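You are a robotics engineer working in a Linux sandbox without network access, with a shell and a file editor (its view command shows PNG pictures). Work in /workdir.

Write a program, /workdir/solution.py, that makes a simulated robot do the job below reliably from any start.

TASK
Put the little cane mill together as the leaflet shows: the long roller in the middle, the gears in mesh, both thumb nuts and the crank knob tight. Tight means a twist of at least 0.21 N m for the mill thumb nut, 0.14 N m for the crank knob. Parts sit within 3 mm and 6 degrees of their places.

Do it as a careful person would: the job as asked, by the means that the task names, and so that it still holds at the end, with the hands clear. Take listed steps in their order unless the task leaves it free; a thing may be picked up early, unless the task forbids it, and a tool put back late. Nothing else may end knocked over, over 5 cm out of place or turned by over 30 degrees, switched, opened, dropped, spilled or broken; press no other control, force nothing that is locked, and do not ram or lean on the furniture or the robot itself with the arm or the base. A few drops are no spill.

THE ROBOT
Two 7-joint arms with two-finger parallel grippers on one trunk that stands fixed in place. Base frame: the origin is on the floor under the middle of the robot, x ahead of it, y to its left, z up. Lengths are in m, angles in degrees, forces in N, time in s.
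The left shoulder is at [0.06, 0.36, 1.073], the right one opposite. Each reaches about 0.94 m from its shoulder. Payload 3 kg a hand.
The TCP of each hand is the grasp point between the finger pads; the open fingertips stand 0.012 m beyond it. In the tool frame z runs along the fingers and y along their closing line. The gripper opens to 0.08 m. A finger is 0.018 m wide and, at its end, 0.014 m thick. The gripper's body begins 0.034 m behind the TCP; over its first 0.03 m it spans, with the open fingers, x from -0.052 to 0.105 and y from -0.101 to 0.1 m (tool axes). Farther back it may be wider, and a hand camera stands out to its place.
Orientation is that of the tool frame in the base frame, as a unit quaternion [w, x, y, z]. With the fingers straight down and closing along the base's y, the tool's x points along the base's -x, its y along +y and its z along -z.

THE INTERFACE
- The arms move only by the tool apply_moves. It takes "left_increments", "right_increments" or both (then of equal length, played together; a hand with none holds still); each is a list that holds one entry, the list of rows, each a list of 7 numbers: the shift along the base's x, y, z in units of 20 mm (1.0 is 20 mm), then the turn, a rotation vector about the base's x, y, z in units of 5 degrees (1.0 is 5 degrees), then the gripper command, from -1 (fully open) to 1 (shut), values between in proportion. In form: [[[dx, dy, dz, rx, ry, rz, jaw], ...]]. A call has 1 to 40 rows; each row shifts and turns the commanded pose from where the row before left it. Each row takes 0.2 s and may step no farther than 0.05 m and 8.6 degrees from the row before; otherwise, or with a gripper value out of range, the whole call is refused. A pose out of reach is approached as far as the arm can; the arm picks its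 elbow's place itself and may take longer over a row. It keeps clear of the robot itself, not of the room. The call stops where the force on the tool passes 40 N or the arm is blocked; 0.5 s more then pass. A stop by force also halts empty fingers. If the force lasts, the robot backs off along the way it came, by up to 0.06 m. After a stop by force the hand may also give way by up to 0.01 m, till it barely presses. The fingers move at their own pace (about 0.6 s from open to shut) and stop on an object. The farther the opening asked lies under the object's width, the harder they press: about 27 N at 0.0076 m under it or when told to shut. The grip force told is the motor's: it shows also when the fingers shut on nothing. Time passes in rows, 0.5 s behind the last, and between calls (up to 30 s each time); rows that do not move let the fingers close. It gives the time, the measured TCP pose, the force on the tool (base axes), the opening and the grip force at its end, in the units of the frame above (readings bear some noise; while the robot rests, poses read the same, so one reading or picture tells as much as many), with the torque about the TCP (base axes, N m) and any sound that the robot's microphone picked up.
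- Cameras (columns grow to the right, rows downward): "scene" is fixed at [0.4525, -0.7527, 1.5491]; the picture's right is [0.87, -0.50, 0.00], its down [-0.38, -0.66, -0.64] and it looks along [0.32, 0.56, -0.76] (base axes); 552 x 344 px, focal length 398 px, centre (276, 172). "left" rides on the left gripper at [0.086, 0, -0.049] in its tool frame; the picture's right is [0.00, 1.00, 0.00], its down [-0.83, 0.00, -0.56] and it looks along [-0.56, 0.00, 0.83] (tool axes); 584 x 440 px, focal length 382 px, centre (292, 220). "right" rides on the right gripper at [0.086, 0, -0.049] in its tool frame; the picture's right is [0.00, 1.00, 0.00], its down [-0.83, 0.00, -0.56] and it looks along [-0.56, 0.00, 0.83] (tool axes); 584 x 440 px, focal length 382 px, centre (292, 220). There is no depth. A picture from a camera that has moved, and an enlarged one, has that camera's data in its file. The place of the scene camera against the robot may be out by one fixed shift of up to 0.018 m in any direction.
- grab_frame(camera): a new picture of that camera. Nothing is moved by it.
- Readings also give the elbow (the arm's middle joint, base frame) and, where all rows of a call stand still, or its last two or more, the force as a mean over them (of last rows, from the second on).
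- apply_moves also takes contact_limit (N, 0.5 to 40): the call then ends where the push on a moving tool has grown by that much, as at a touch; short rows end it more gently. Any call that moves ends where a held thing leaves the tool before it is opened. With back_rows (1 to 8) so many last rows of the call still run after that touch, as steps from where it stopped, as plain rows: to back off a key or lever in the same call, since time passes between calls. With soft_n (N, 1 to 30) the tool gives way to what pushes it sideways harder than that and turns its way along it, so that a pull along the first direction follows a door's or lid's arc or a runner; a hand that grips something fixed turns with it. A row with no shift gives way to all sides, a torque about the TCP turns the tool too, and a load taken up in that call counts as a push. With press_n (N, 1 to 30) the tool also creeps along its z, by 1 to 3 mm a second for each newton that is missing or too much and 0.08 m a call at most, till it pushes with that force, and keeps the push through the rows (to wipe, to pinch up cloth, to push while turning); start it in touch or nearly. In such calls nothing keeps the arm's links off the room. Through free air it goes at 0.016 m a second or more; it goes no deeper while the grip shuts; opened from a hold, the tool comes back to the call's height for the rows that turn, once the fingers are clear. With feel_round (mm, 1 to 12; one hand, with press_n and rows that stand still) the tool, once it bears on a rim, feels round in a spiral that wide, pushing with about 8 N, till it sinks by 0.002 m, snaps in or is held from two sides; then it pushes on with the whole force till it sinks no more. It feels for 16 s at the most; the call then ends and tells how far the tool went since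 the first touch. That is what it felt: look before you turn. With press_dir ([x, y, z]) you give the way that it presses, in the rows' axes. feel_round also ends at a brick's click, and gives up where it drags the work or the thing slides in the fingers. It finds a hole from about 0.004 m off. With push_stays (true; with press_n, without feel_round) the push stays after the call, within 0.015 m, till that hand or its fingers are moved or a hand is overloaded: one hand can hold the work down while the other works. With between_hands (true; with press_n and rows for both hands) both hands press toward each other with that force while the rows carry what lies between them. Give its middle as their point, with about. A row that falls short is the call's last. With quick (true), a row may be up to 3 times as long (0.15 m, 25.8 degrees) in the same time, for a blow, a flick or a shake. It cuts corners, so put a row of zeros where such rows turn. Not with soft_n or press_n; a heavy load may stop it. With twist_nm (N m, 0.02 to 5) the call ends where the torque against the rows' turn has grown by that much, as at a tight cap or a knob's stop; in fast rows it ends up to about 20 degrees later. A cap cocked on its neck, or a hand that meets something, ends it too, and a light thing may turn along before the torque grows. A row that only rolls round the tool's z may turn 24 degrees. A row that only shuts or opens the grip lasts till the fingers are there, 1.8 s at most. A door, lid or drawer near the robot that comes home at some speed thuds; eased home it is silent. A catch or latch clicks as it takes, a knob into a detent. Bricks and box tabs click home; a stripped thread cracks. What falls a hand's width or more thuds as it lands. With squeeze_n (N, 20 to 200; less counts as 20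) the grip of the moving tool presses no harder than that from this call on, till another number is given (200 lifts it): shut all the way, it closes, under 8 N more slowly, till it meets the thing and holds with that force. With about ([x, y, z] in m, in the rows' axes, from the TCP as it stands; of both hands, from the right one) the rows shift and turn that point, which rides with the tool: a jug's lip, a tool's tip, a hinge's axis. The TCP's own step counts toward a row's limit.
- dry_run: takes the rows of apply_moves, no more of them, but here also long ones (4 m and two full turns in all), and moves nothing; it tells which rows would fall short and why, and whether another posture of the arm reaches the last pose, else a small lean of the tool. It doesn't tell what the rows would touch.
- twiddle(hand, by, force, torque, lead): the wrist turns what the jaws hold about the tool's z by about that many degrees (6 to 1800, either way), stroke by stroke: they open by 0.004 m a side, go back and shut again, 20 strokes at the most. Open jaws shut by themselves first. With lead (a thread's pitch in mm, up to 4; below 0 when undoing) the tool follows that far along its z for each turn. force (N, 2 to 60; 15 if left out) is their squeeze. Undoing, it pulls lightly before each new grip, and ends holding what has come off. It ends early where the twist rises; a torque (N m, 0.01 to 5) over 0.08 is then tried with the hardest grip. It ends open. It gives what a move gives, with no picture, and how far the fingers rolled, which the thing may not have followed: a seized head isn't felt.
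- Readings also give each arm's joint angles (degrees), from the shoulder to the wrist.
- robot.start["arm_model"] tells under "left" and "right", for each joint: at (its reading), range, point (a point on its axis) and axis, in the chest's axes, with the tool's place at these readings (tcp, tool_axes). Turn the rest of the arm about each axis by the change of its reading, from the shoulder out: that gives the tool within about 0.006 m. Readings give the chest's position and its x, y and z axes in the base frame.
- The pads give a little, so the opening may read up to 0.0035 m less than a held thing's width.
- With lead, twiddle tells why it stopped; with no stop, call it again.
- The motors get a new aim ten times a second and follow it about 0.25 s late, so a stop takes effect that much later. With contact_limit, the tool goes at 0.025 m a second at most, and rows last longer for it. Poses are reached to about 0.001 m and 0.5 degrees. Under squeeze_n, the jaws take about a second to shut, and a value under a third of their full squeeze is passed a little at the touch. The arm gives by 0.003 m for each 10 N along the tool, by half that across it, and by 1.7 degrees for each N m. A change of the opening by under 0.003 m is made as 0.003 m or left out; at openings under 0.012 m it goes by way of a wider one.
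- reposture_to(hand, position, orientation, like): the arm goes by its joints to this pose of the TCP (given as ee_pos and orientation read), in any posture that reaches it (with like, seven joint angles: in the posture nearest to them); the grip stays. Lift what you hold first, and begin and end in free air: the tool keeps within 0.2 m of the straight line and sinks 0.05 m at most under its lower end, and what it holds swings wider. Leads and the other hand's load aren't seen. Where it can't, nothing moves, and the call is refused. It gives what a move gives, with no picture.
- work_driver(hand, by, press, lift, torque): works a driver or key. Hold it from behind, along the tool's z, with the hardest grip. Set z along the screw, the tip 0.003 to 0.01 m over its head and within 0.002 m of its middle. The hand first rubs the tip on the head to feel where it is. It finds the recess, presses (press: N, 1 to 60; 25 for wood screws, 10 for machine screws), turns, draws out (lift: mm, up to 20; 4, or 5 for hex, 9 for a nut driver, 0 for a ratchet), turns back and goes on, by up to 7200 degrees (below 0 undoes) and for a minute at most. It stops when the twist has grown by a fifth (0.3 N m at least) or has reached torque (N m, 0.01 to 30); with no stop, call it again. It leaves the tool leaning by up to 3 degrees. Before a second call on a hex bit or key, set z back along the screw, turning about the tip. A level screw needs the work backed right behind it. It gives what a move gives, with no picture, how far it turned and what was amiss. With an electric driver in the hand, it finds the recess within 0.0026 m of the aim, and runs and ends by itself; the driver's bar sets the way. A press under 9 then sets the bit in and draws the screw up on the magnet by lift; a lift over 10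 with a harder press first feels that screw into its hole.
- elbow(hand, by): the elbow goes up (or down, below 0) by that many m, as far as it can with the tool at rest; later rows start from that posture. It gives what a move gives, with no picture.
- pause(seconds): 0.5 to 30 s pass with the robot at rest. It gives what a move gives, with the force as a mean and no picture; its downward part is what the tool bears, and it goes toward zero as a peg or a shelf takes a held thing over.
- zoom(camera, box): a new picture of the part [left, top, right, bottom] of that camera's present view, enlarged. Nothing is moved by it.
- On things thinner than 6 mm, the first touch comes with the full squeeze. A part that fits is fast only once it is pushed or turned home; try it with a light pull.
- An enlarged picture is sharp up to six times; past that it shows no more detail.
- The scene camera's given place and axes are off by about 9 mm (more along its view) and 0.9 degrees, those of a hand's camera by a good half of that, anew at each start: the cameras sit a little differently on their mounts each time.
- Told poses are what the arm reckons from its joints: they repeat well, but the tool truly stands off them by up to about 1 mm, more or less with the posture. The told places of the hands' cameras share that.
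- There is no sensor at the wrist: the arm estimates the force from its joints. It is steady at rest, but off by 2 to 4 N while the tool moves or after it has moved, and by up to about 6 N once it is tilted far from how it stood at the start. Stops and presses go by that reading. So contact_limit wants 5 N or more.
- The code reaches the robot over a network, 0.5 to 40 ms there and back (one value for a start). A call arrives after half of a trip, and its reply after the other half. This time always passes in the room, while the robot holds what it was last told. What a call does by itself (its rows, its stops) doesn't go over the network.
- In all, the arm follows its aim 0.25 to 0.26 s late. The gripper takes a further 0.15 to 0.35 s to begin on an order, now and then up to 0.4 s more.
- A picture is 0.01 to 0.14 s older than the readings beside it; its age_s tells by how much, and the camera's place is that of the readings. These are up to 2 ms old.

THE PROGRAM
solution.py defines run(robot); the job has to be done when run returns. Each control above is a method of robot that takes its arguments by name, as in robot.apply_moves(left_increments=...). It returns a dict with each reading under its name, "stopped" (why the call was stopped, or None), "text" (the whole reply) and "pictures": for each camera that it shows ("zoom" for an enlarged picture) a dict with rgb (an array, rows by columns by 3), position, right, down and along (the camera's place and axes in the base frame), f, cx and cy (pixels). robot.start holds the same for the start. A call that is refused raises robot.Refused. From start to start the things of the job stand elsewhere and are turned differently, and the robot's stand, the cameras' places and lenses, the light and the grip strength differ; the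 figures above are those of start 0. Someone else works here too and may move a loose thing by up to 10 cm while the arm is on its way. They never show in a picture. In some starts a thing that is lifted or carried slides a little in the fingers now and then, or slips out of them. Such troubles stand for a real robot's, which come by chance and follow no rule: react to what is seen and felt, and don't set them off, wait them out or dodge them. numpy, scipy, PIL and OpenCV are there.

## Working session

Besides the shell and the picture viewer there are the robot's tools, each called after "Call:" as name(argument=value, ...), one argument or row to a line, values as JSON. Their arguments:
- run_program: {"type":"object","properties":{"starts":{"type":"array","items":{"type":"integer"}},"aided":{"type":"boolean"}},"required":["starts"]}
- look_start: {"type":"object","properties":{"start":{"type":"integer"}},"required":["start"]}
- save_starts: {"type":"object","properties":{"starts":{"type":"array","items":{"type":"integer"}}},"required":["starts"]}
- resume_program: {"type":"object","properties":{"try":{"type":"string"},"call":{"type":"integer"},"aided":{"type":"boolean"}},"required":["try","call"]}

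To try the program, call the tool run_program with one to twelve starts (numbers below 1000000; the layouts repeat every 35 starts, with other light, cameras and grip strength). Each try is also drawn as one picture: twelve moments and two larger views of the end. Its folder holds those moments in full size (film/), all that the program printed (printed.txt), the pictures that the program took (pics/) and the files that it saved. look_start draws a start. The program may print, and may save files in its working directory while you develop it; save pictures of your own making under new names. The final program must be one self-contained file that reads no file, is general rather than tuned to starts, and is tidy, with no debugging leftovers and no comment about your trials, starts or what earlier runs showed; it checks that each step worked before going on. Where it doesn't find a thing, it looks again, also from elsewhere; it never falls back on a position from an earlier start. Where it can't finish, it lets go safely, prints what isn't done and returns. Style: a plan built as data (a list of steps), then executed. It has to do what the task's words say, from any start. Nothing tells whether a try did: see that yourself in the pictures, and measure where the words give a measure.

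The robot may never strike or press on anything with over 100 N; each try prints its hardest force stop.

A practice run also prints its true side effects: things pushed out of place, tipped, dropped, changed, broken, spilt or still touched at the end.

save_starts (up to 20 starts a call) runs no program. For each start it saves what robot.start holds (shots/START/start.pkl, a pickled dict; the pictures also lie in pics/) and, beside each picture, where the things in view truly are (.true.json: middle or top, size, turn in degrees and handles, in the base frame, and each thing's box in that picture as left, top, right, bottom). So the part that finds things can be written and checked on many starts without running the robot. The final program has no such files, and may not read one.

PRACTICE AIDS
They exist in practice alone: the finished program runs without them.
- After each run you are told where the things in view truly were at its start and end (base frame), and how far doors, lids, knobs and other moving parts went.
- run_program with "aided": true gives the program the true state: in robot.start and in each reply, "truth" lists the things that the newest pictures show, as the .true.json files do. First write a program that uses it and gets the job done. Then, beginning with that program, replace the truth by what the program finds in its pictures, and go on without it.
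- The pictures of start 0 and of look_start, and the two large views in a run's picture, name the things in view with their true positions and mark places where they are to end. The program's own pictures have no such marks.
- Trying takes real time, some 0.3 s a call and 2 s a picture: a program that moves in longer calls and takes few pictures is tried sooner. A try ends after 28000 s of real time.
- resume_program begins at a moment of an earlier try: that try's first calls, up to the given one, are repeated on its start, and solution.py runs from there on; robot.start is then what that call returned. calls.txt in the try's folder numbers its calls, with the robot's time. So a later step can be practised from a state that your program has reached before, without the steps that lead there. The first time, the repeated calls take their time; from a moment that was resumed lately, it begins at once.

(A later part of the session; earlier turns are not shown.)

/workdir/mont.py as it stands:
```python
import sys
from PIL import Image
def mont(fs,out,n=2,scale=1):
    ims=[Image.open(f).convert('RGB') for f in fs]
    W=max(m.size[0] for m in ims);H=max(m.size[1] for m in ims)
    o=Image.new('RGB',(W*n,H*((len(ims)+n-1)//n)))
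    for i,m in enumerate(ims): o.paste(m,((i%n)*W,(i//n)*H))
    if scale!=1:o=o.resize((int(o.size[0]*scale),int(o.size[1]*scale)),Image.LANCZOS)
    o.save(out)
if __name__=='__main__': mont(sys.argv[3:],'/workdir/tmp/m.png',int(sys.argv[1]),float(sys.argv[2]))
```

Call:
run_program(
  starts=[2,4,6,11,14,17],
)

```text
start 2: the program ran to its end; ended at 8 s after 14 calls; force stops 0; side effects: none; picture: runs/010_start2/film.png
truly, at the start (base frame, m): cane mill base middle [0.799, -0.103, 0.799], turned -172.0 degrees; mill bush middle [0.778, 0.279, 0.743], turned -91.0 degrees; mill bush middle [0.718, 0.279, 0.743], turned -91.0 degrees; short mill roller middle [0.858, 0.278, 0.797], turned -91.0 degrees; mill gear middle [0.648, 0.28, 0.741], turned -91.0 degrees; mill bush middle [0.775, 0.164, 0.743], turned 145.0 degrees; mill bush middle [0.722, 0.168, 0.743], turned -36.0 degrees; long mill roller middle [0.856, 0.108, 0.81], turned -91.0 degrees; mill gear middle [0.647, 0.195, 0.741], turned -91.0 degrees; mill bush middle [0.791, 0.115, 0.743], turned -101.0 degrees; mill bush middle [0.716, 0.109, 0.743], turned -91.0 degrees; short mill roller middle [0.857, 0.193, 0.797], turned -91.0 degrees; mill gear middle [0.646, 0.11, 0.741], turned -91.0 degrees; mill spacer middle [0.89, -0.395, 0.78], turned -73.0 degrees; mill spacer middle [0.907, -0.452, 0.78], turned -73.0 degrees; mill top plate middle [0.755, -0.389, 0.747], turned -73.0 degrees
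truly, at the end (base frame, m): cane mill base middle [0.799, -0.103, 0.799], turned -172.0 degrees; mill bush middle [0.778, 0.279, 0.743], turned -91.0 degrees; mill bush middle [0.718, 0.279, 0.743], turned -91.0 degrees; short mill roller middle [0.858, 0.278, 0.797], turned -91.0 degrees; mill gear middle [0.648, 0.28, 0.741], turned -91.0 degrees; mill bush middle [0.775, 0.164, 0.743], turned 145.0 degrees; mill bush middle [0.722, 0.168, 0.743], turned -36.0 degrees; long mill roller middle [0.856, 0.108, 0.81], turned -91.0 degrees; mill gear middle [0.647, 0.195, 0.741], turned -91.0 degrees; mill bush middle [0.791, 0.115, 0.743], turned -101.0 degrees; mill bush middle [0.716, 0.109, 0.743], turned -91.0 degrees; short mill roller middle [0.857, 0.193, 0.797], turned -91.0 degrees; mill gear middle [0.646, 0.11, 0.741], turned -91.0 degrees; mill spacer middle [0.89, -0.395, 0.78], turned -73.0 degrees; mill spacer middle [0.907, -0.452, 0.78], turned -73.0 degrees; mill top plate middle [0.755, -0.389, 0.747], turned -73.0 degrees

start 4: the program ran to its end; ended at 8 s after 14 calls; force stops 0; side effects: none; picture: runs/010_start4/film.png
truly, at the start (base frame, m): cane mill base middle [0.8, -0.034, 0.799], turned 152.0 degrees; mill bush middle [0.769, 0.336, 0.743], turned -88.0 degrees; mill bush middle [0.709, 0.334, 0.743], turned -88.0 degrees; short mill roller middle [0.849, 0.339, 0.797], turned -88.0 degrees; mill gear middle [0.639, 0.332, 0.741], turned -88.0 degrees; mill bush middle [0.768, 0.23, 0.743], turned 49.0 degrees; mill bush middle [0.718, 0.287, 0.743], turned -178.0 degrees; long mill roller middle [0.855, 0.169, 0.81], turned -88.0 degrees; mill gear middle [0.642, 0.247, 0.741], turned -88.0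 degrees; mill bush middle [0.775, 0.166, 0.743], turned -88.0 degrees; mill bush middle [0.715, 0.164, 0.743], turned -88.0 degrees; short mill roller middle [0.852, 0.254, 0.797], turned -88.0 degrees; mill gear middle [0.645, 0.162, 0.741], turned -88.0 degrees; mill spacer middle [0.859, -0.362, 0.78], turned -92.0 degrees; mill spacer middle [0.856, -0.422, 0.78], turned -92.0 degrees; mill top plate middle [0.734, -0.312, 0.747], turned -92.0 degrees
truly, at the end (base frame, m): cane mill base middle [0.8, -0.034, 0.799], turned 152.0 degrees; mill bush middle [0.769, 0.336, 0.743], turned -88.0 degrees; mill bush middle [0.709, 0.334, 0.743], turned -88.0 degrees; short mill roller middle [0.849, 0.339, 0.797], turned -88.0 degrees; mill gear middle [0.639, 0.332, 0.741], turned -88.0 degrees; mill bush middle [0.768, 0.23, 0.743], turned 49.0 degrees; mill bush middle [0.718, 0.287, 0.743], turned -178.0 degrees; long mill roller middle [0.855, 0.169, 0.81], turned -88.0 degrees; mill gear middle [0.642, 0.247, 0.741], turned -88.0 degrees; mill bush middle [0.775, 0.166, 0.743], turned -88.0 degrees; mill bush middle [0.715, 0.164, 0.743], turned -88.0 degrees; short mill roller middle [0.852, 0.254, 0.797], turned -88.0 degrees; mill gear middle [0.645, 0.162, 0.741], turned -88.0 degrees; mill spacer middle [0.859, -0.362, 0.78], turned -92.0 degrees; mill spacer middle [0.856, -0.422, 0.78], turned -92.0 degrees; mill top plate middle [0.734, -0.312, 0.747], turned -92.0 degrees

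start 6: the program ran to its end; ended at 7 s after 14 calls; force stops 0; side effects: none; picture: runs/010_start6/film.png
truly, at the start (base frame, m): cane mill base middle [0.818, 0.051, 0.799], turned -172.0 degrees; mill bush middle [0.781, 0.419, 0.743], turned -92.0 degrees; mill bush middle [0.721, 0.421, 0.743], turned -92.0 degrees; short mill roller middle [0.861, 0.417, 0.797], turned -92.0 degrees; mill gear middle [0.651, 0.424, 0.741], turned -92.0 degrees; mill bush middle [0.805, 0.325, 0.743], turned -136.0 degrees; mill bush middle [0.709, 0.371, 0.743], turned 105.0 degrees; long mill roller middle [0.855, 0.247, 0.81], turned -92.0 degrees; mill gear middle [0.648, 0.339, 0.741], turned -92.0 degrees; mill bush middle [0.765, 0.269, 0.743], turned 124.0 degrees; mill bush middle [0.715, 0.251, 0.743], turned -92.0 degrees; short mill roller middle [0.858, 0.332, 0.797], turned -92.0 degrees; mill gear middle [0.645, 0.254, 0.741], turned -92.0 degrees; mill spacer middle [0.853, -0.269, 0.78], turned -93.0 degrees; mill spacer middle [0.849, -0.329, 0.78], turned -93.0 degrees; mill top plate middle [0.729, -0.217, 0.747], turned -93.0 degrees
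truly, at the end (base frame, m): cane mill base middle [0.818, 0.051, 0.799], turned -172.0 degrees; mill bush middle [0.781, 0.419, 0.743], turned -92.0 degrees; mill bush middle [0.721, 0.421, 0.743], turned -92.0 degrees; short mill roller middle [0.861, 0.417, 0.797], turned -92.0 degrees; mill gear middle [0.651, 0.424, 0.741], turned -92.0 degrees; mill bush middle [0.805, 0.325, 0.743], turned -136.0 degrees; mill bush middle [0.709, 0.371, 0.743], turned 105.0 degrees; long mill roller middle [0.855, 0.247, 0.81], turned -92.0 degrees; mill gear middle [0.648, 0.339, 0.741], turned -92.0 degrees; mill bush middle [0.765, 0.269, 0.743], turned 124.0 degrees; mill bush middle [0.715, 0.251, 0.743], turned -92.0 degrees; short mill roller middle [0.858, 0.332, 0.797], turned -92.0 degrees; mill gear middle [0.645, 0.254, 0.741], turned -92.0 degrees; mill spacer middle [0.853, -0.269, 0.78], turned -93.0 degrees; mill spacer middle [0.849, -0.329, 0.78], turned -93.0 degrees; mill top plate middle [0.729, -0.217, 0.747], turned -93.0 degrees

start 11: the program ran to its end; ended at 8 s after 14 calls; force stops 0; side effects: none; picture: runs/010_start11/film.png
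truly, at the start (base frame, m): cane mill base middle [0.777, -0.022, 0.799], turned 26.0 degrees; mill bush middle [0.763, 0.34, 0.743], turned -87.0 degrees; mill bush middle [0.703, 0.337, 0.743], turned -87.0 degrees; short mill roller middle [0.843, 0.345, 0.797], turned -87.0 degrees; mill gear middle [0.633, 0.333, 0.741], turned -87.0 degrees; mill bush middle [0.762, 0.218, 0.743], turned -106.0 degrees; mill bush middle [0.795, 0.265, 0.743], turned -3.0 degrees; long mill roller middle [0.852, 0.175, 0.81], turned -87.0 degrees; mill gear middle [0.638, 0.248, 0.741], turned -87.0 degrees; mill bush middle [0.773, 0.17, 0.743], turned -87.0 degrees; mill bush middle [0.713, 0.167, 0.743], turned -87.0 degrees; short mill roller middle [0.848, 0.26, 0.797], turned -87.0 degrees; mill gear middle [0.643, 0.163, 0.741], turned -87.0 degrees; mill spacer middle [0.873, -0.373, 0.78], turned -94.0 degrees; mill spacer middle [0.868, -0.433, 0.78], turned -94.0 degrees; mill top plate middle [0.749, -0.318, 0.747], turned -94.0 degrees
truly, at the end (base frame, m): cane mill base middle [0.777, -0.022, 0.799], turned 26.0 degrees; mill bush middle [0.763, 0.34, 0.743], turned -87.0 degrees; mill bush middle [0.703, 0.337, 0.743], turned -87.0 degrees; short mill roller middle [0.843, 0.345, 0.797], turned -87.0 degrees; mill gear middle [0.633, 0.333, 0.741], turned -87.0 degrees; mill bush middle [0.762, 0.218, 0.743], turned -106.0 degrees; mill bush middle [0.795, 0.265, 0.743], turned -3.0 degrees; long mill roller middle [0.852, 0.175, 0.81], turned -87.0 degrees; mill gear middle [0.638, 0.248, 0.741], turned -87.0 degrees; mill bush middle [0.773, 0.17, 0.743], turned -87.0 degrees; mill bush middle [0.713, 0.167, 0.743], turned -87.0 degrees; short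 mill roller middle [0.848, 0.26, 0.797], turned -87.0 degrees; mill gear middle [0.643, 0.163, 0.741], turned -87.0 degrees; mill spacer middle [0.873, -0.373, 0.78], turned -94.0 degrees; mill spacer middle [0.868, -0.433, 0.78], turned -94.0 degrees; mill top plate middle [0.749, -0.318, 0.747], turned -94.0 degrees

start 14: the program ran to its end; ended at 7 s after 14 calls; force stops 0; side effects: none; picture: runs/010_start14/film.png
truly, at the start (base frame, m): cane mill base middle [0.828, -0.125, 0.799], turned 171.0 degrees; mill bush middle [0.797, 0.285, 0.743], turned -97.0 degrees; mill bush middle [0.737, 0.292, 0.743], turned -97.0 degrees; short mill roller middle [0.877, 0.276, 0.797], turned -97.0 degrees; mill gear middle [0.668, 0.3, 0.741], turned -97.0 degrees; mill bush middle [0.765, 0.229, 0.743], turned -141.0 degrees; mill bush middle [0.712, 0.169, 0.743], turned -128.0 degrees; long mill roller middle [0.857, 0.107, 0.81], turned -97.0 degrees; mill gear middle [0.658, 0.215, 0.741], turned -97.0 degrees; mill bush middle [0.765, 0.13, 0.743], turned -142.0 degrees; mill bush middle [0.718, 0.123, 0.743], turned -97.0 degrees; short mill roller middle [0.867, 0.191, 0.797], turned -97.0 degrees; mill gear middle [0.648, 0.131, 0.741], turned -97.0 degrees; mill spacer middle [0.868, -0.424, 0.78], turned -91.0 degrees; mill spacer middle [0.867, -0.484, 0.78], turned -91.0 degrees; mill top plate middle [0.742, -0.377, 0.747], turned -91.0 degrees
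truly, at the end (base frame, m): cane mill base middle [0.828, -0.125, 0.799], turned 171.0 degrees; mill bush middle [0.797, 0.285, 0.743], turned -97.0 degrees; mill bush middle [0.737, 0.292, 0.743], turned -97.0 degrees; short mill roller middle [0.877, 0.276, 0.797], turned -97.0 degrees; mill gear middle [0.668, 0.3, 0.741], turned -97.0 degrees; mill bush middle [0.765, 0.229, 0.743], turned -141.0 degrees; mill bush middle [0.712, 0.169, 0.743], turned -128.0 degrees; long mill roller middle [0.857, 0.107, 0.81], turned -97.0 degrees; mill gear middle [0.658, 0.215, 0.741], turned -97.0 degrees; mill bush middle [0.765, 0.13, 0.743], turned -142.0 degrees; mill bush middle [0.718, 0.123, 0.743], turned -97.0 degrees; short mill roller middle [0.867, 0.191, 0.797], turned -97.0 degrees; mill gear middle [0.648, 0.131, 0.741], turned -97.0 degrees; mill spacer middle [0.868, -0.424, 0.78], turned -91.0 degrees; mill spacer middle [0.867, -0.484, 0.78], turned -91.0 degrees; mill top plate middle [0.742, -0.377, 0.747], turned -91.0 degrees

start 17: the program ran to its end; ended at 8 s after 14 calls; force stops 0; side effects: none; picture: runs/010_start17/film.png
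truly, at the start (base frame, m): cane mill base middle [0.772, -0.135, 0.799], turned -10.0 degrees; mill bush middle [0.802, 0.226, 0.743], turned -105.0 degrees; mill bush middle [0.744, 0.242, 0.743], turned -105.0 degrees; short mill roller middle [0.879, 0.205, 0.797], turned -105.0 degrees; mill gear middle [0.676, 0.26, 0.741], turned -105.0 degrees; mill bush middle [0.781, 0.117, 0.743], turned 9.0 degrees; mill bush middle [0.722, 0.159, 0.743], turned -105.0 degrees; long mill roller middle [0.835, 0.041, 0.81], turned -105.0 degrees; mill gear middle [0.654, 0.178, 0.741], turned -105.0 degrees; mill bush middle [0.758, 0.062, 0.743], turned -105.0 degrees; mill bush middle [0.7, 0.077, 0.743], turned -105.0 degrees; short mill roller middle [0.857, 0.123, 0.797], turned -105.0 degrees; mill gear middle [0.632, 0.096, 0.741], turned -105.0 degrees; mill spacer middle [0.862, -0.486, 0.78], turned -90.0 degrees; mill spacer middle [0.862, -0.546, 0.78], turned -90.0 degrees; mill top plate middle [0.735, -0.44, 0.747], turned -90.0 degrees
truly, at the end (base frame, m): cane mill base middle [0.772, -0.135, 0.799], turned -10.0 degrees; mill bush middle [0.802, 0.226, 0.743], turned -105.0 degrees; mill bush middle [0.744, 0.242, 0.743], turned -105.0 degrees; short mill roller middle [0.879, 0.205, 0.797], turned -105.0 degrees; mill gear middle [0.676, 0.26, 0.741], turned -105.0 degrees; mill bush middle [0.781, 0.117, 0.743], turned 9.0 degrees; mill bush middle [0.722, 0.159, 0.743], turned -105.0 degrees; long mill roller middle [0.835, 0.041, 0.81], turned -105.0 degrees; mill gear middle [0.654, 0.178, 0.741], turned -105.0 degrees; mill bush middle [0.758, 0.062, 0.743], turned -105.0 degrees; mill bush middle [0.7, 0.077, 0.743], turned -105.0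 degrees; short mill roller middle [0.857, 0.123, 0.797], turned -105.0 degrees; mill gear middle [0.632, 0.096, 0.741], turned -105.0 degrees; mill spacer middle [0.862, -0.486, 0.78], turned -90.0 degrees; mill spacer middle [0.862, -0.546, 0.78], turned -90.0 degrees; mill top plate middle [0.735, -0.44, 0.747], turned -90.0 degrees
```

```bash
cd /workdir; ls runs; cd runs; python3 ../mont.py 4 .75 01[0-9]*/pics/0*_left.png 2>&1 | tail -1; ls 010*/pics; python3 ../mont.py 4 .72 $(ls 01*/pics/001_left.png 01*/pics/006_right.png)
```

```text
002_start1
004_start6
005_start0
006_start0
007_start0
008_start0
009_start0
010_start11
010_start14
010_start17
010_start2
010_start4
010_start6
010_start11/pics:
000_left.json
000_left.png
000_right.json
000_right.png
000_scene.json
000_scene.png
002_left.json
002_left.png
003_zoom.json
003_zoom.png
004_zoom.json
004_zoom.png
005_zoom.json
005_zoom.png
006_zoom.json
006_zoom.png
010_right.json
010_right.png
011_zoom.json
011_zoom.png
012_zoom.json
012_zoom.png
013_zoom.json
013_zoom.png
014_zoom.json
014_zoom.png

010_start14/pics:
000_left.json
000_left.png
000_right.json
000_right.png
000_scene.json
000_scene.png
002_left.json
002_left.png
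003_zoom.json
003_zoom.png
004_zoom.json
004_zoom.png
005_zoom.json
005_zoom.png
006_zoom.json
006_zoom.png
010_right.json
010_right.png
011_zoom.json
011_zoom.png
012_zoom.json
012_zoom.png
013_zoom.json
013_zoom.png
014_zoom.json
014_zoom.png

010_start17/pics:
000_left.json
000_left.png
000_right.json
000_right.png
000_scene.json
000_scene.png
002_left.json
002_left.png
003_zoom.json
003_zoom.png
004_zoom.json
004_zoom.png
005_zoom.json
005_zoom.png
006_zoom.json
006_zoom.png
010_right.json
010_right.png
011_zoom.json
011_zoom.png
012_zoom.json
012_zoom.png
013_zoom.json
013_zoom.png
014_zoom.json
014_zoom.png

010_start2/pics:
000_left.json
000_left.png
000_right.json
000_right.png
000_scene.json
000_scene.png
002_left.json
002_left.png
003_zoom.json
003_zoom.png
004_zoom.json
004_zoom.png
005_zoom.json
005_zoom.png
006_zoom.json
006_zoom.png
010_right.json
010_right.png
011_zoom.json
011_zoom.png
012_zoom.json
012_zoom.png
013_zoom.json
013_zoom.png
014_zoom.json
014_zoom.png

010_start4/pics:
000_left.json
000_left.png
000_right.json
000_right.png
000_scene.json
000_scene.png
002_left.json
002_left.png
003_zoom.json
003_zoom.png
004_zoom.json
004_zoom.png
005_zoom.json
005_zoom.png
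006_zoom.json
006_zoom.png
010_right.json
010_right.png
011_zoom.json
011_zoom.png
012_zoom.json
012_zoom.png
013_zoom.json
013_zoom.png
014_zoom.json
014_zoom.png

010_start6/pics:
000_left.json
000_left.png
000_right.json
000_right.png
000_scene.json
000_scene.png
002_left.json
002_left.png
003_zoom.json
003_zoom.png
004_zoom.json
004_zoom.png
005_zoom.json
005_zoom.png
006_zoom.json
006_zoom.png
010_right.json
010_right.png
011_zoom.json
011_zoom.png
012_zoom.json
012_zoom.png
013_zoom.json
013_zoom.png
014_zoom.json
014_zoom.pngls: cannot access '01*/pics/001_left.png': No such file or directory
ls: cannot access '01*/pics/006_right.png': No such file or directory
Traceback (most recent call last):
  File "/workdir/runs/../mont.py", line 10, in <module>
    if __name__=='__main__': mont(sys.argv[3:],'/workdir/tmp/m.png',int(sys.argv[1]),float(sys.argv[2]))
                             ~~~~^^^^^^^^^^^^^^^^^^^^^^^^^^^^^^^^^^^^^^^^^^^^^^^^^^^^^^^^^^^^^^^^^^^^^^^
  File "/workdir/runs/../mont.py", line 5, in mont
    W=max(m.size[0] for m in ims);H=max(m.size[1] for m in ims)
ValueError: max() iterable argument is empty
```

View /workdir/tmp/m.png

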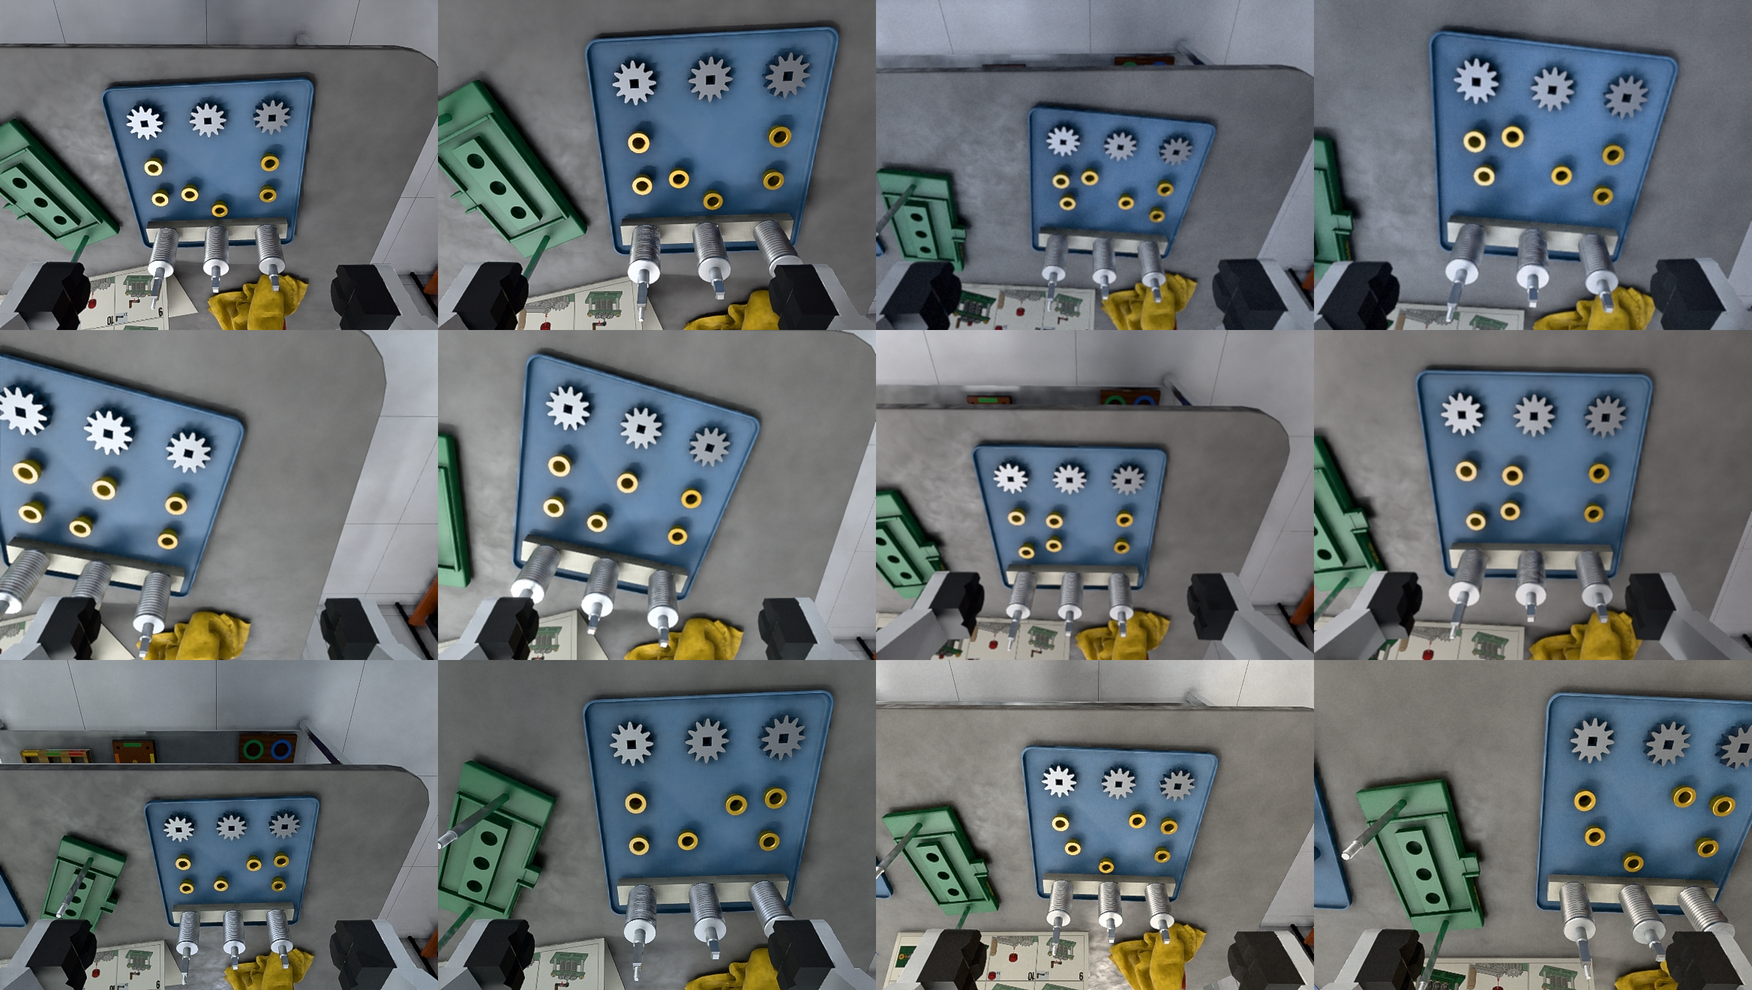

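```bash
cd /workdir && cat mk.sh && cat src/a_head.py src/b_shapes.py
```

```text
cat src/[a-y]_*.py "$@" > solution.py
"""Assembles the little cane mill as its leaflet shows.

Every part is found with a hand camera by fitting its edges, is measured again in the
fingers, and is set down relative to the mill as the same camera sees it.
Part dimensions are in mm; everything else is in m, degrees and N.
"""
import itertools
from dataclasses import dataclass, field

import cv2
import numpy as np
from scipy.optimize import least_squares
from scipy.spatial.transform import Rotation

MM = 0.001
UP = np.array([0.0, 0.0, 1.0])


class Trouble(Exception):
    """A step did not work out."""


# ---------------------------------------------------------------- poses

def turn(axis, degrees):
    """Rotation matrix about 'x', 'y' or 'z'."""
    return Rotation.from_euler(axis, degrees, degrees=True).as_matrix()


def frame(position=(0, 0, 0), rotation=np.eye(3)):
    pose = np.eye(4)
    pose[:3, :3], pose[:3, 3] = rotation, position
    return pose


def flat(x, y, z, yaw=0.0):
    return frame((x, y, z), turn('z', yaw))


def shifted(pose, shift):
    return frame(pose[:3, 3] + shift, pose[:3, :3])


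def inverse(pose):
    return frame(-pose[:3, :3].T @ pose[:3, 3], pose[:3, :3].T)


def apply(pose, points):
    return np.asarray(points) @ pose[:3, :3].T + pose[:3, 3]


def yaw_of(pose):
    return float(np.degrees(np.arctan2(pose[1, 0], pose[0, 0])))


def lean_of(pose):
    """Angle between a part's axis and the vertical."""
    return float(np.degrees(np.arccos(np.clip(pose[2, 2], -1, 1))))


def heading(degrees):
    return np.array([np.cos(np.radians(degrees)), np.sin(np.radians(degrees)), 0.0])


def wrap(angle, period=360.0):
    return (angle + period / 2) % period - period / 2


def unit(vectors):
    return vectors / np.maximum(np.linalg.norm(vectors, axis=-1, keepdims=True), 1e-12)


def apart(a, b):
    """Horizontal distance of two poses."""
    return float(np.linalg.norm(a[:2, 3] - b[:2, 3]))


# ---------------------------------------------------------------- the parts

def ring(radius, z, x=0.0):
    """Points and tangents along a level circle."""
    angles = np.linspace(0, 2 * np.pi, int(np.clip(5 * radius, 20, 72)), endpoint=False)
    out = np.stack([np.cos(angles), np.sin(angles), 0 * angles], 1)
    return np.hstack([(radius * out + [x, 0, z]) * MM, np.cross(UP, out)])


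def line(start, end, spacing=2.0):
    """Points and tangents along a straight edge."""
    start, end = np.array(start, float), np.array(end, float)
    count = max(2, int(np.linalg.norm(end - start) / spacing))
    points = start + (np.arange(count)[:, None] + 0.5) / count * (end - start)
    return np.hstack([points * MM, np.tile(unit(end - start), (count, 1))])


def loop(corners, z, spacing=2.0):
    return np.vstack([line((*a, z), (*b, z), spacing) for a, b in zip(corners, corners[1:] + corners[:1])])


def oblong(half_x, half_y, z, spacing=2.0):
    return loop([(half_x, half_y), (-half_x, half_y), (-half_x, -half_y), (half_x, -half_y)], z, spacing)


def square_end(low, high):
    """Edges of a roller's square with its chamfered end."""
    corners = list(itertools.product((-1, 1), repeat=2))
    return [oblong(5, 5, high, 0.7), oblong(3.4, 3.4, high + 2.5, 0.7),
            *[line((5 * i, 5 * j, low), (5 * i, 5 * j, high), 1.0) for i, j in corners]]


def teeth(z):
    flank = [(16.3, -2.95), (21.0, -2.2), (24.2, -1.1), (24.2, 1.1), (21.0, 2.2), (16.3, 2.95)]
    return loop([tuple(turn('z', 30 * k)[:2, :2] @ p) for k in range(12) for p in flank], z)


@dataclass(eq=False)
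class Shape:
    """A rigid part, with its origin under its axis.

    top: the level edges by which it is searched for; more: its other edges;
    drums: (x, radius, low, high); boxes: (low corner, high corner);
    period: the turn about its axis after which it looks the same (0 if round);
    hue: range of its top's hue in degrees (None for bare steel), sampled at the points in skin.
    """
    name: str
    top: list
    more: list = field(default_factory=list)
    drums: list = field(default_factory=list)
    boxes: list = field(default_factory=list)
    period: float = 0
    hue: tuple = None
    skin: np.ndarray = None

    def __post_init__(self):
        self.top = np.vstack(self.top)
        self.height = self.top[0, 2]
        self.edges = np.vstack([self.top, *self.more])
        self.drums = np.reshape(self.drums, (-1, 4)) * MM
        self.boxes = np.reshape(self.boxes, (-1, 2, 3)) * MM
        hull = [ring(r / MM, z / MM, x / MM)[::2, :3] for x, r, low, high in self.drums
                for z in np.linspace(low, high, 2 + int((high - low) / 0.008))]
        for low, high in self.boxes:
            grid = [np.linspace(a, b, 2 + int((b - a) / 0.008)) for a, b in zip(low, high)]
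            hull.append(np.array(list(itertools.product(*grid))))
        self.hull = np.vstack(hull)

    def outline(self, eye):
        """All edges, with the drums' sides as they show from the eye (in the part's frame)."""
        found = [self.edges]
        for x, radius, low, high in self.drums:
            distance = np.hypot(eye[0] - x, eye[1])
            if distance > 1.5 * radius:
                for side in (-1, 1):
                    angle = np.arctan2(eye[1], eye[0] - x) + side * np.arccos(radius / distance)
                    foot = np.array([x + radius * np.cos(angle), radius * np.sin(angle), 0])
                    found.append(line((foot + low * UP) / MM, (foot + high * UP) / MM, 1.5))
        return np.vstack(found)

    def hides(self, points, eye, give=0.25 * MM):
        """Which points lie behind this part, seen from the eye (all in the part's frame)."""
        rays = eye - points
        rays = np.where(np.abs(rays) < 1e-9, 1e-9, rays)
        hidden = np.zeros(len(points), bool)
        for x, radius, low, high in self.drums:
            ends = np.sort((np.array([[low + give], [high - give]]) - points[:, 2]) / rays[:, 2], axis=0)
            first, last = np.maximum(ends[0], 0), np.minimum(ends[1], 1)
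            start = points[:, :2] - [x, 0]
            nearest = np.clip(-(start * rays[:, :2]).sum(1) / (rays[:, :2] ** 2).sum(1), first, last)
            miss = np.linalg.norm(start + nearest[:, None] * rays[:, :2], axis=1)
            hidden |= (first < last) & (miss < radius - give)
        for low, high in self.boxes:
            a, b = (low + give - points) / rays, (high - give - points) / rays
            hidden |= np.maximum(np.minimum(a, b).max(1), 0) < np.minimum(np.maximum(a, b).min(1), 1)
        return hidden


GREEN, BRASS, RED, WOOD, BLUE = (95, 175), (28, 72), (-25, 15), (10, 48), (190, 240)
PITCH, STUD = 42, 100
HOLES = (-PITCH, 0, PITCH)

BASE = Shape(
    'base', [oblong(66, 18, 30), *[ring(10.27, 30, x) for x in HOLES]],
    [oblong(119.5, 54.5, 17.5, 6), *[ring(2.8, 138, x) for x in (-STUD, STUD)]],
    drums=[(x, *size) for x in (-STUD, STUD) for size in ((5, 18, 118.5), (3.7, 119, 136))],
    boxes=[((-119.5, -54.5, 0), (119.5, 54.5, 17.5)), ((-66, -18, 18), (66, 18, 30)),
           ((-82, -55, 18), (82, -51, 24)), ((-82, 51, 18), (82, 55, 24))],
    period=180, hue=GREEN, skin=oblong(60, 14, 30, 8))
BUSH = Shape(
    'bush', [ring(12.5, 18), ring(8.25, 18)], [ring(13, 17.5), ring(13, 10)],
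    drums=[(0, 13, 10, 17.5), (0, 10, 1, 10)], hue=BRASS, skin=ring(10.4, 18))
ROLLER_EDGES = [ring(20, 84.2), ring(7, 85), ring(7, 103.5), ring(19.7, 15.5)]
ROLLER_DRUMS = [(0, 19.7, 15.5, 84.5), (0, 7, 85, 103.5), (0, 7, 1, 15)]
SHORT_ROLLER = Shape(
    'short roller', [ring(19.3, 85)], ROLLER_EDGES + square_end(105, 120.2),
    drums=ROLLER_DRUMS, boxes=[((-5, -5, 104), (5, 5, 120.2))], period=90)
LONG_ROLLER = Shape(
    'long roller', [ring(19.3, 85)], ROLLER_EDGES + square_end(105, 132.2) + [ring(2, 147.6)],
    drums=ROLLER_DRUMS + [(0, 2.8, 135, 146.5)], boxes=[((-5, -5, 104), (5, 5, 132.2))], period=90)
SPACER = Shape('spacer', [ring(10, 92), ring(5.4, 92)], [ring(10, 0)], drums=[(0, 10, 0, 92)])
PLATE = Shape(
    'top plate', [oblong(116, 20, 10, 3), *[ring(10.27, 10, x) for x in HOLES],
                  *[ring(5.63, 10, x) for x in (-STUD, STUD)]], [oblong(116, 20, 0, 6)],
    boxes=[((-116, -20, 0), (116, 20, 10))], period=180, hue=GREEN, skin=oblong(110, 16, 10, 8))
NUT = Shape(
    'thumb nut', [ring(14.75, 14), ring(5, 14)], [ring(4.1, 13.1)],
    drums=[(0, 14.9, 2.5, 14)], hue=BRASS, skin=ring(10, 14))
GEAR = Shape(
    'gear', [teeth(14), oblong(5.15, 5.15, 14, 1)],
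    boxes=[((-17, -17, 0), (17, 17, 13.5)), ((-24, -9, 0), (24, 9, 13.5)), ((-9, -24, 0), (9, 24, 13.5))], period=90)
CRANK = Shape(
    'crank', [ring(11.7, 15), oblong(5.15, 5.15, 15, 1), line((13, 7.2, 15), (66, 7.2, 15)),
              line((13, -7.2, 15), (66, -7.2, 15))], [ring(8.5, 64.2, 74)],
    drums=[(0, 12, 0, 14.7), (74, 10.4, 21, 55)], boxes=[((11, -8, 7), (82, 8, 14.7)), ((68, -6, 55), (80, 6, 64))],
    period=360, hue=WOOD, skin=ring(5, 55, 74))
KNOB = Shape(
    'crank knob', [ring(11, 16.8)], [ring(13.8, 14)],
    drums=[(0, 13.9, 0.5, 14)], hue=RED, skin=ring(7, 16.8))


@dataclass(eq=False)
class Thing:
    shape: Shape
    pose: np.ndarray

    @property
    def hull(self):
        return apply(self.pose, self.shape.hull)
```

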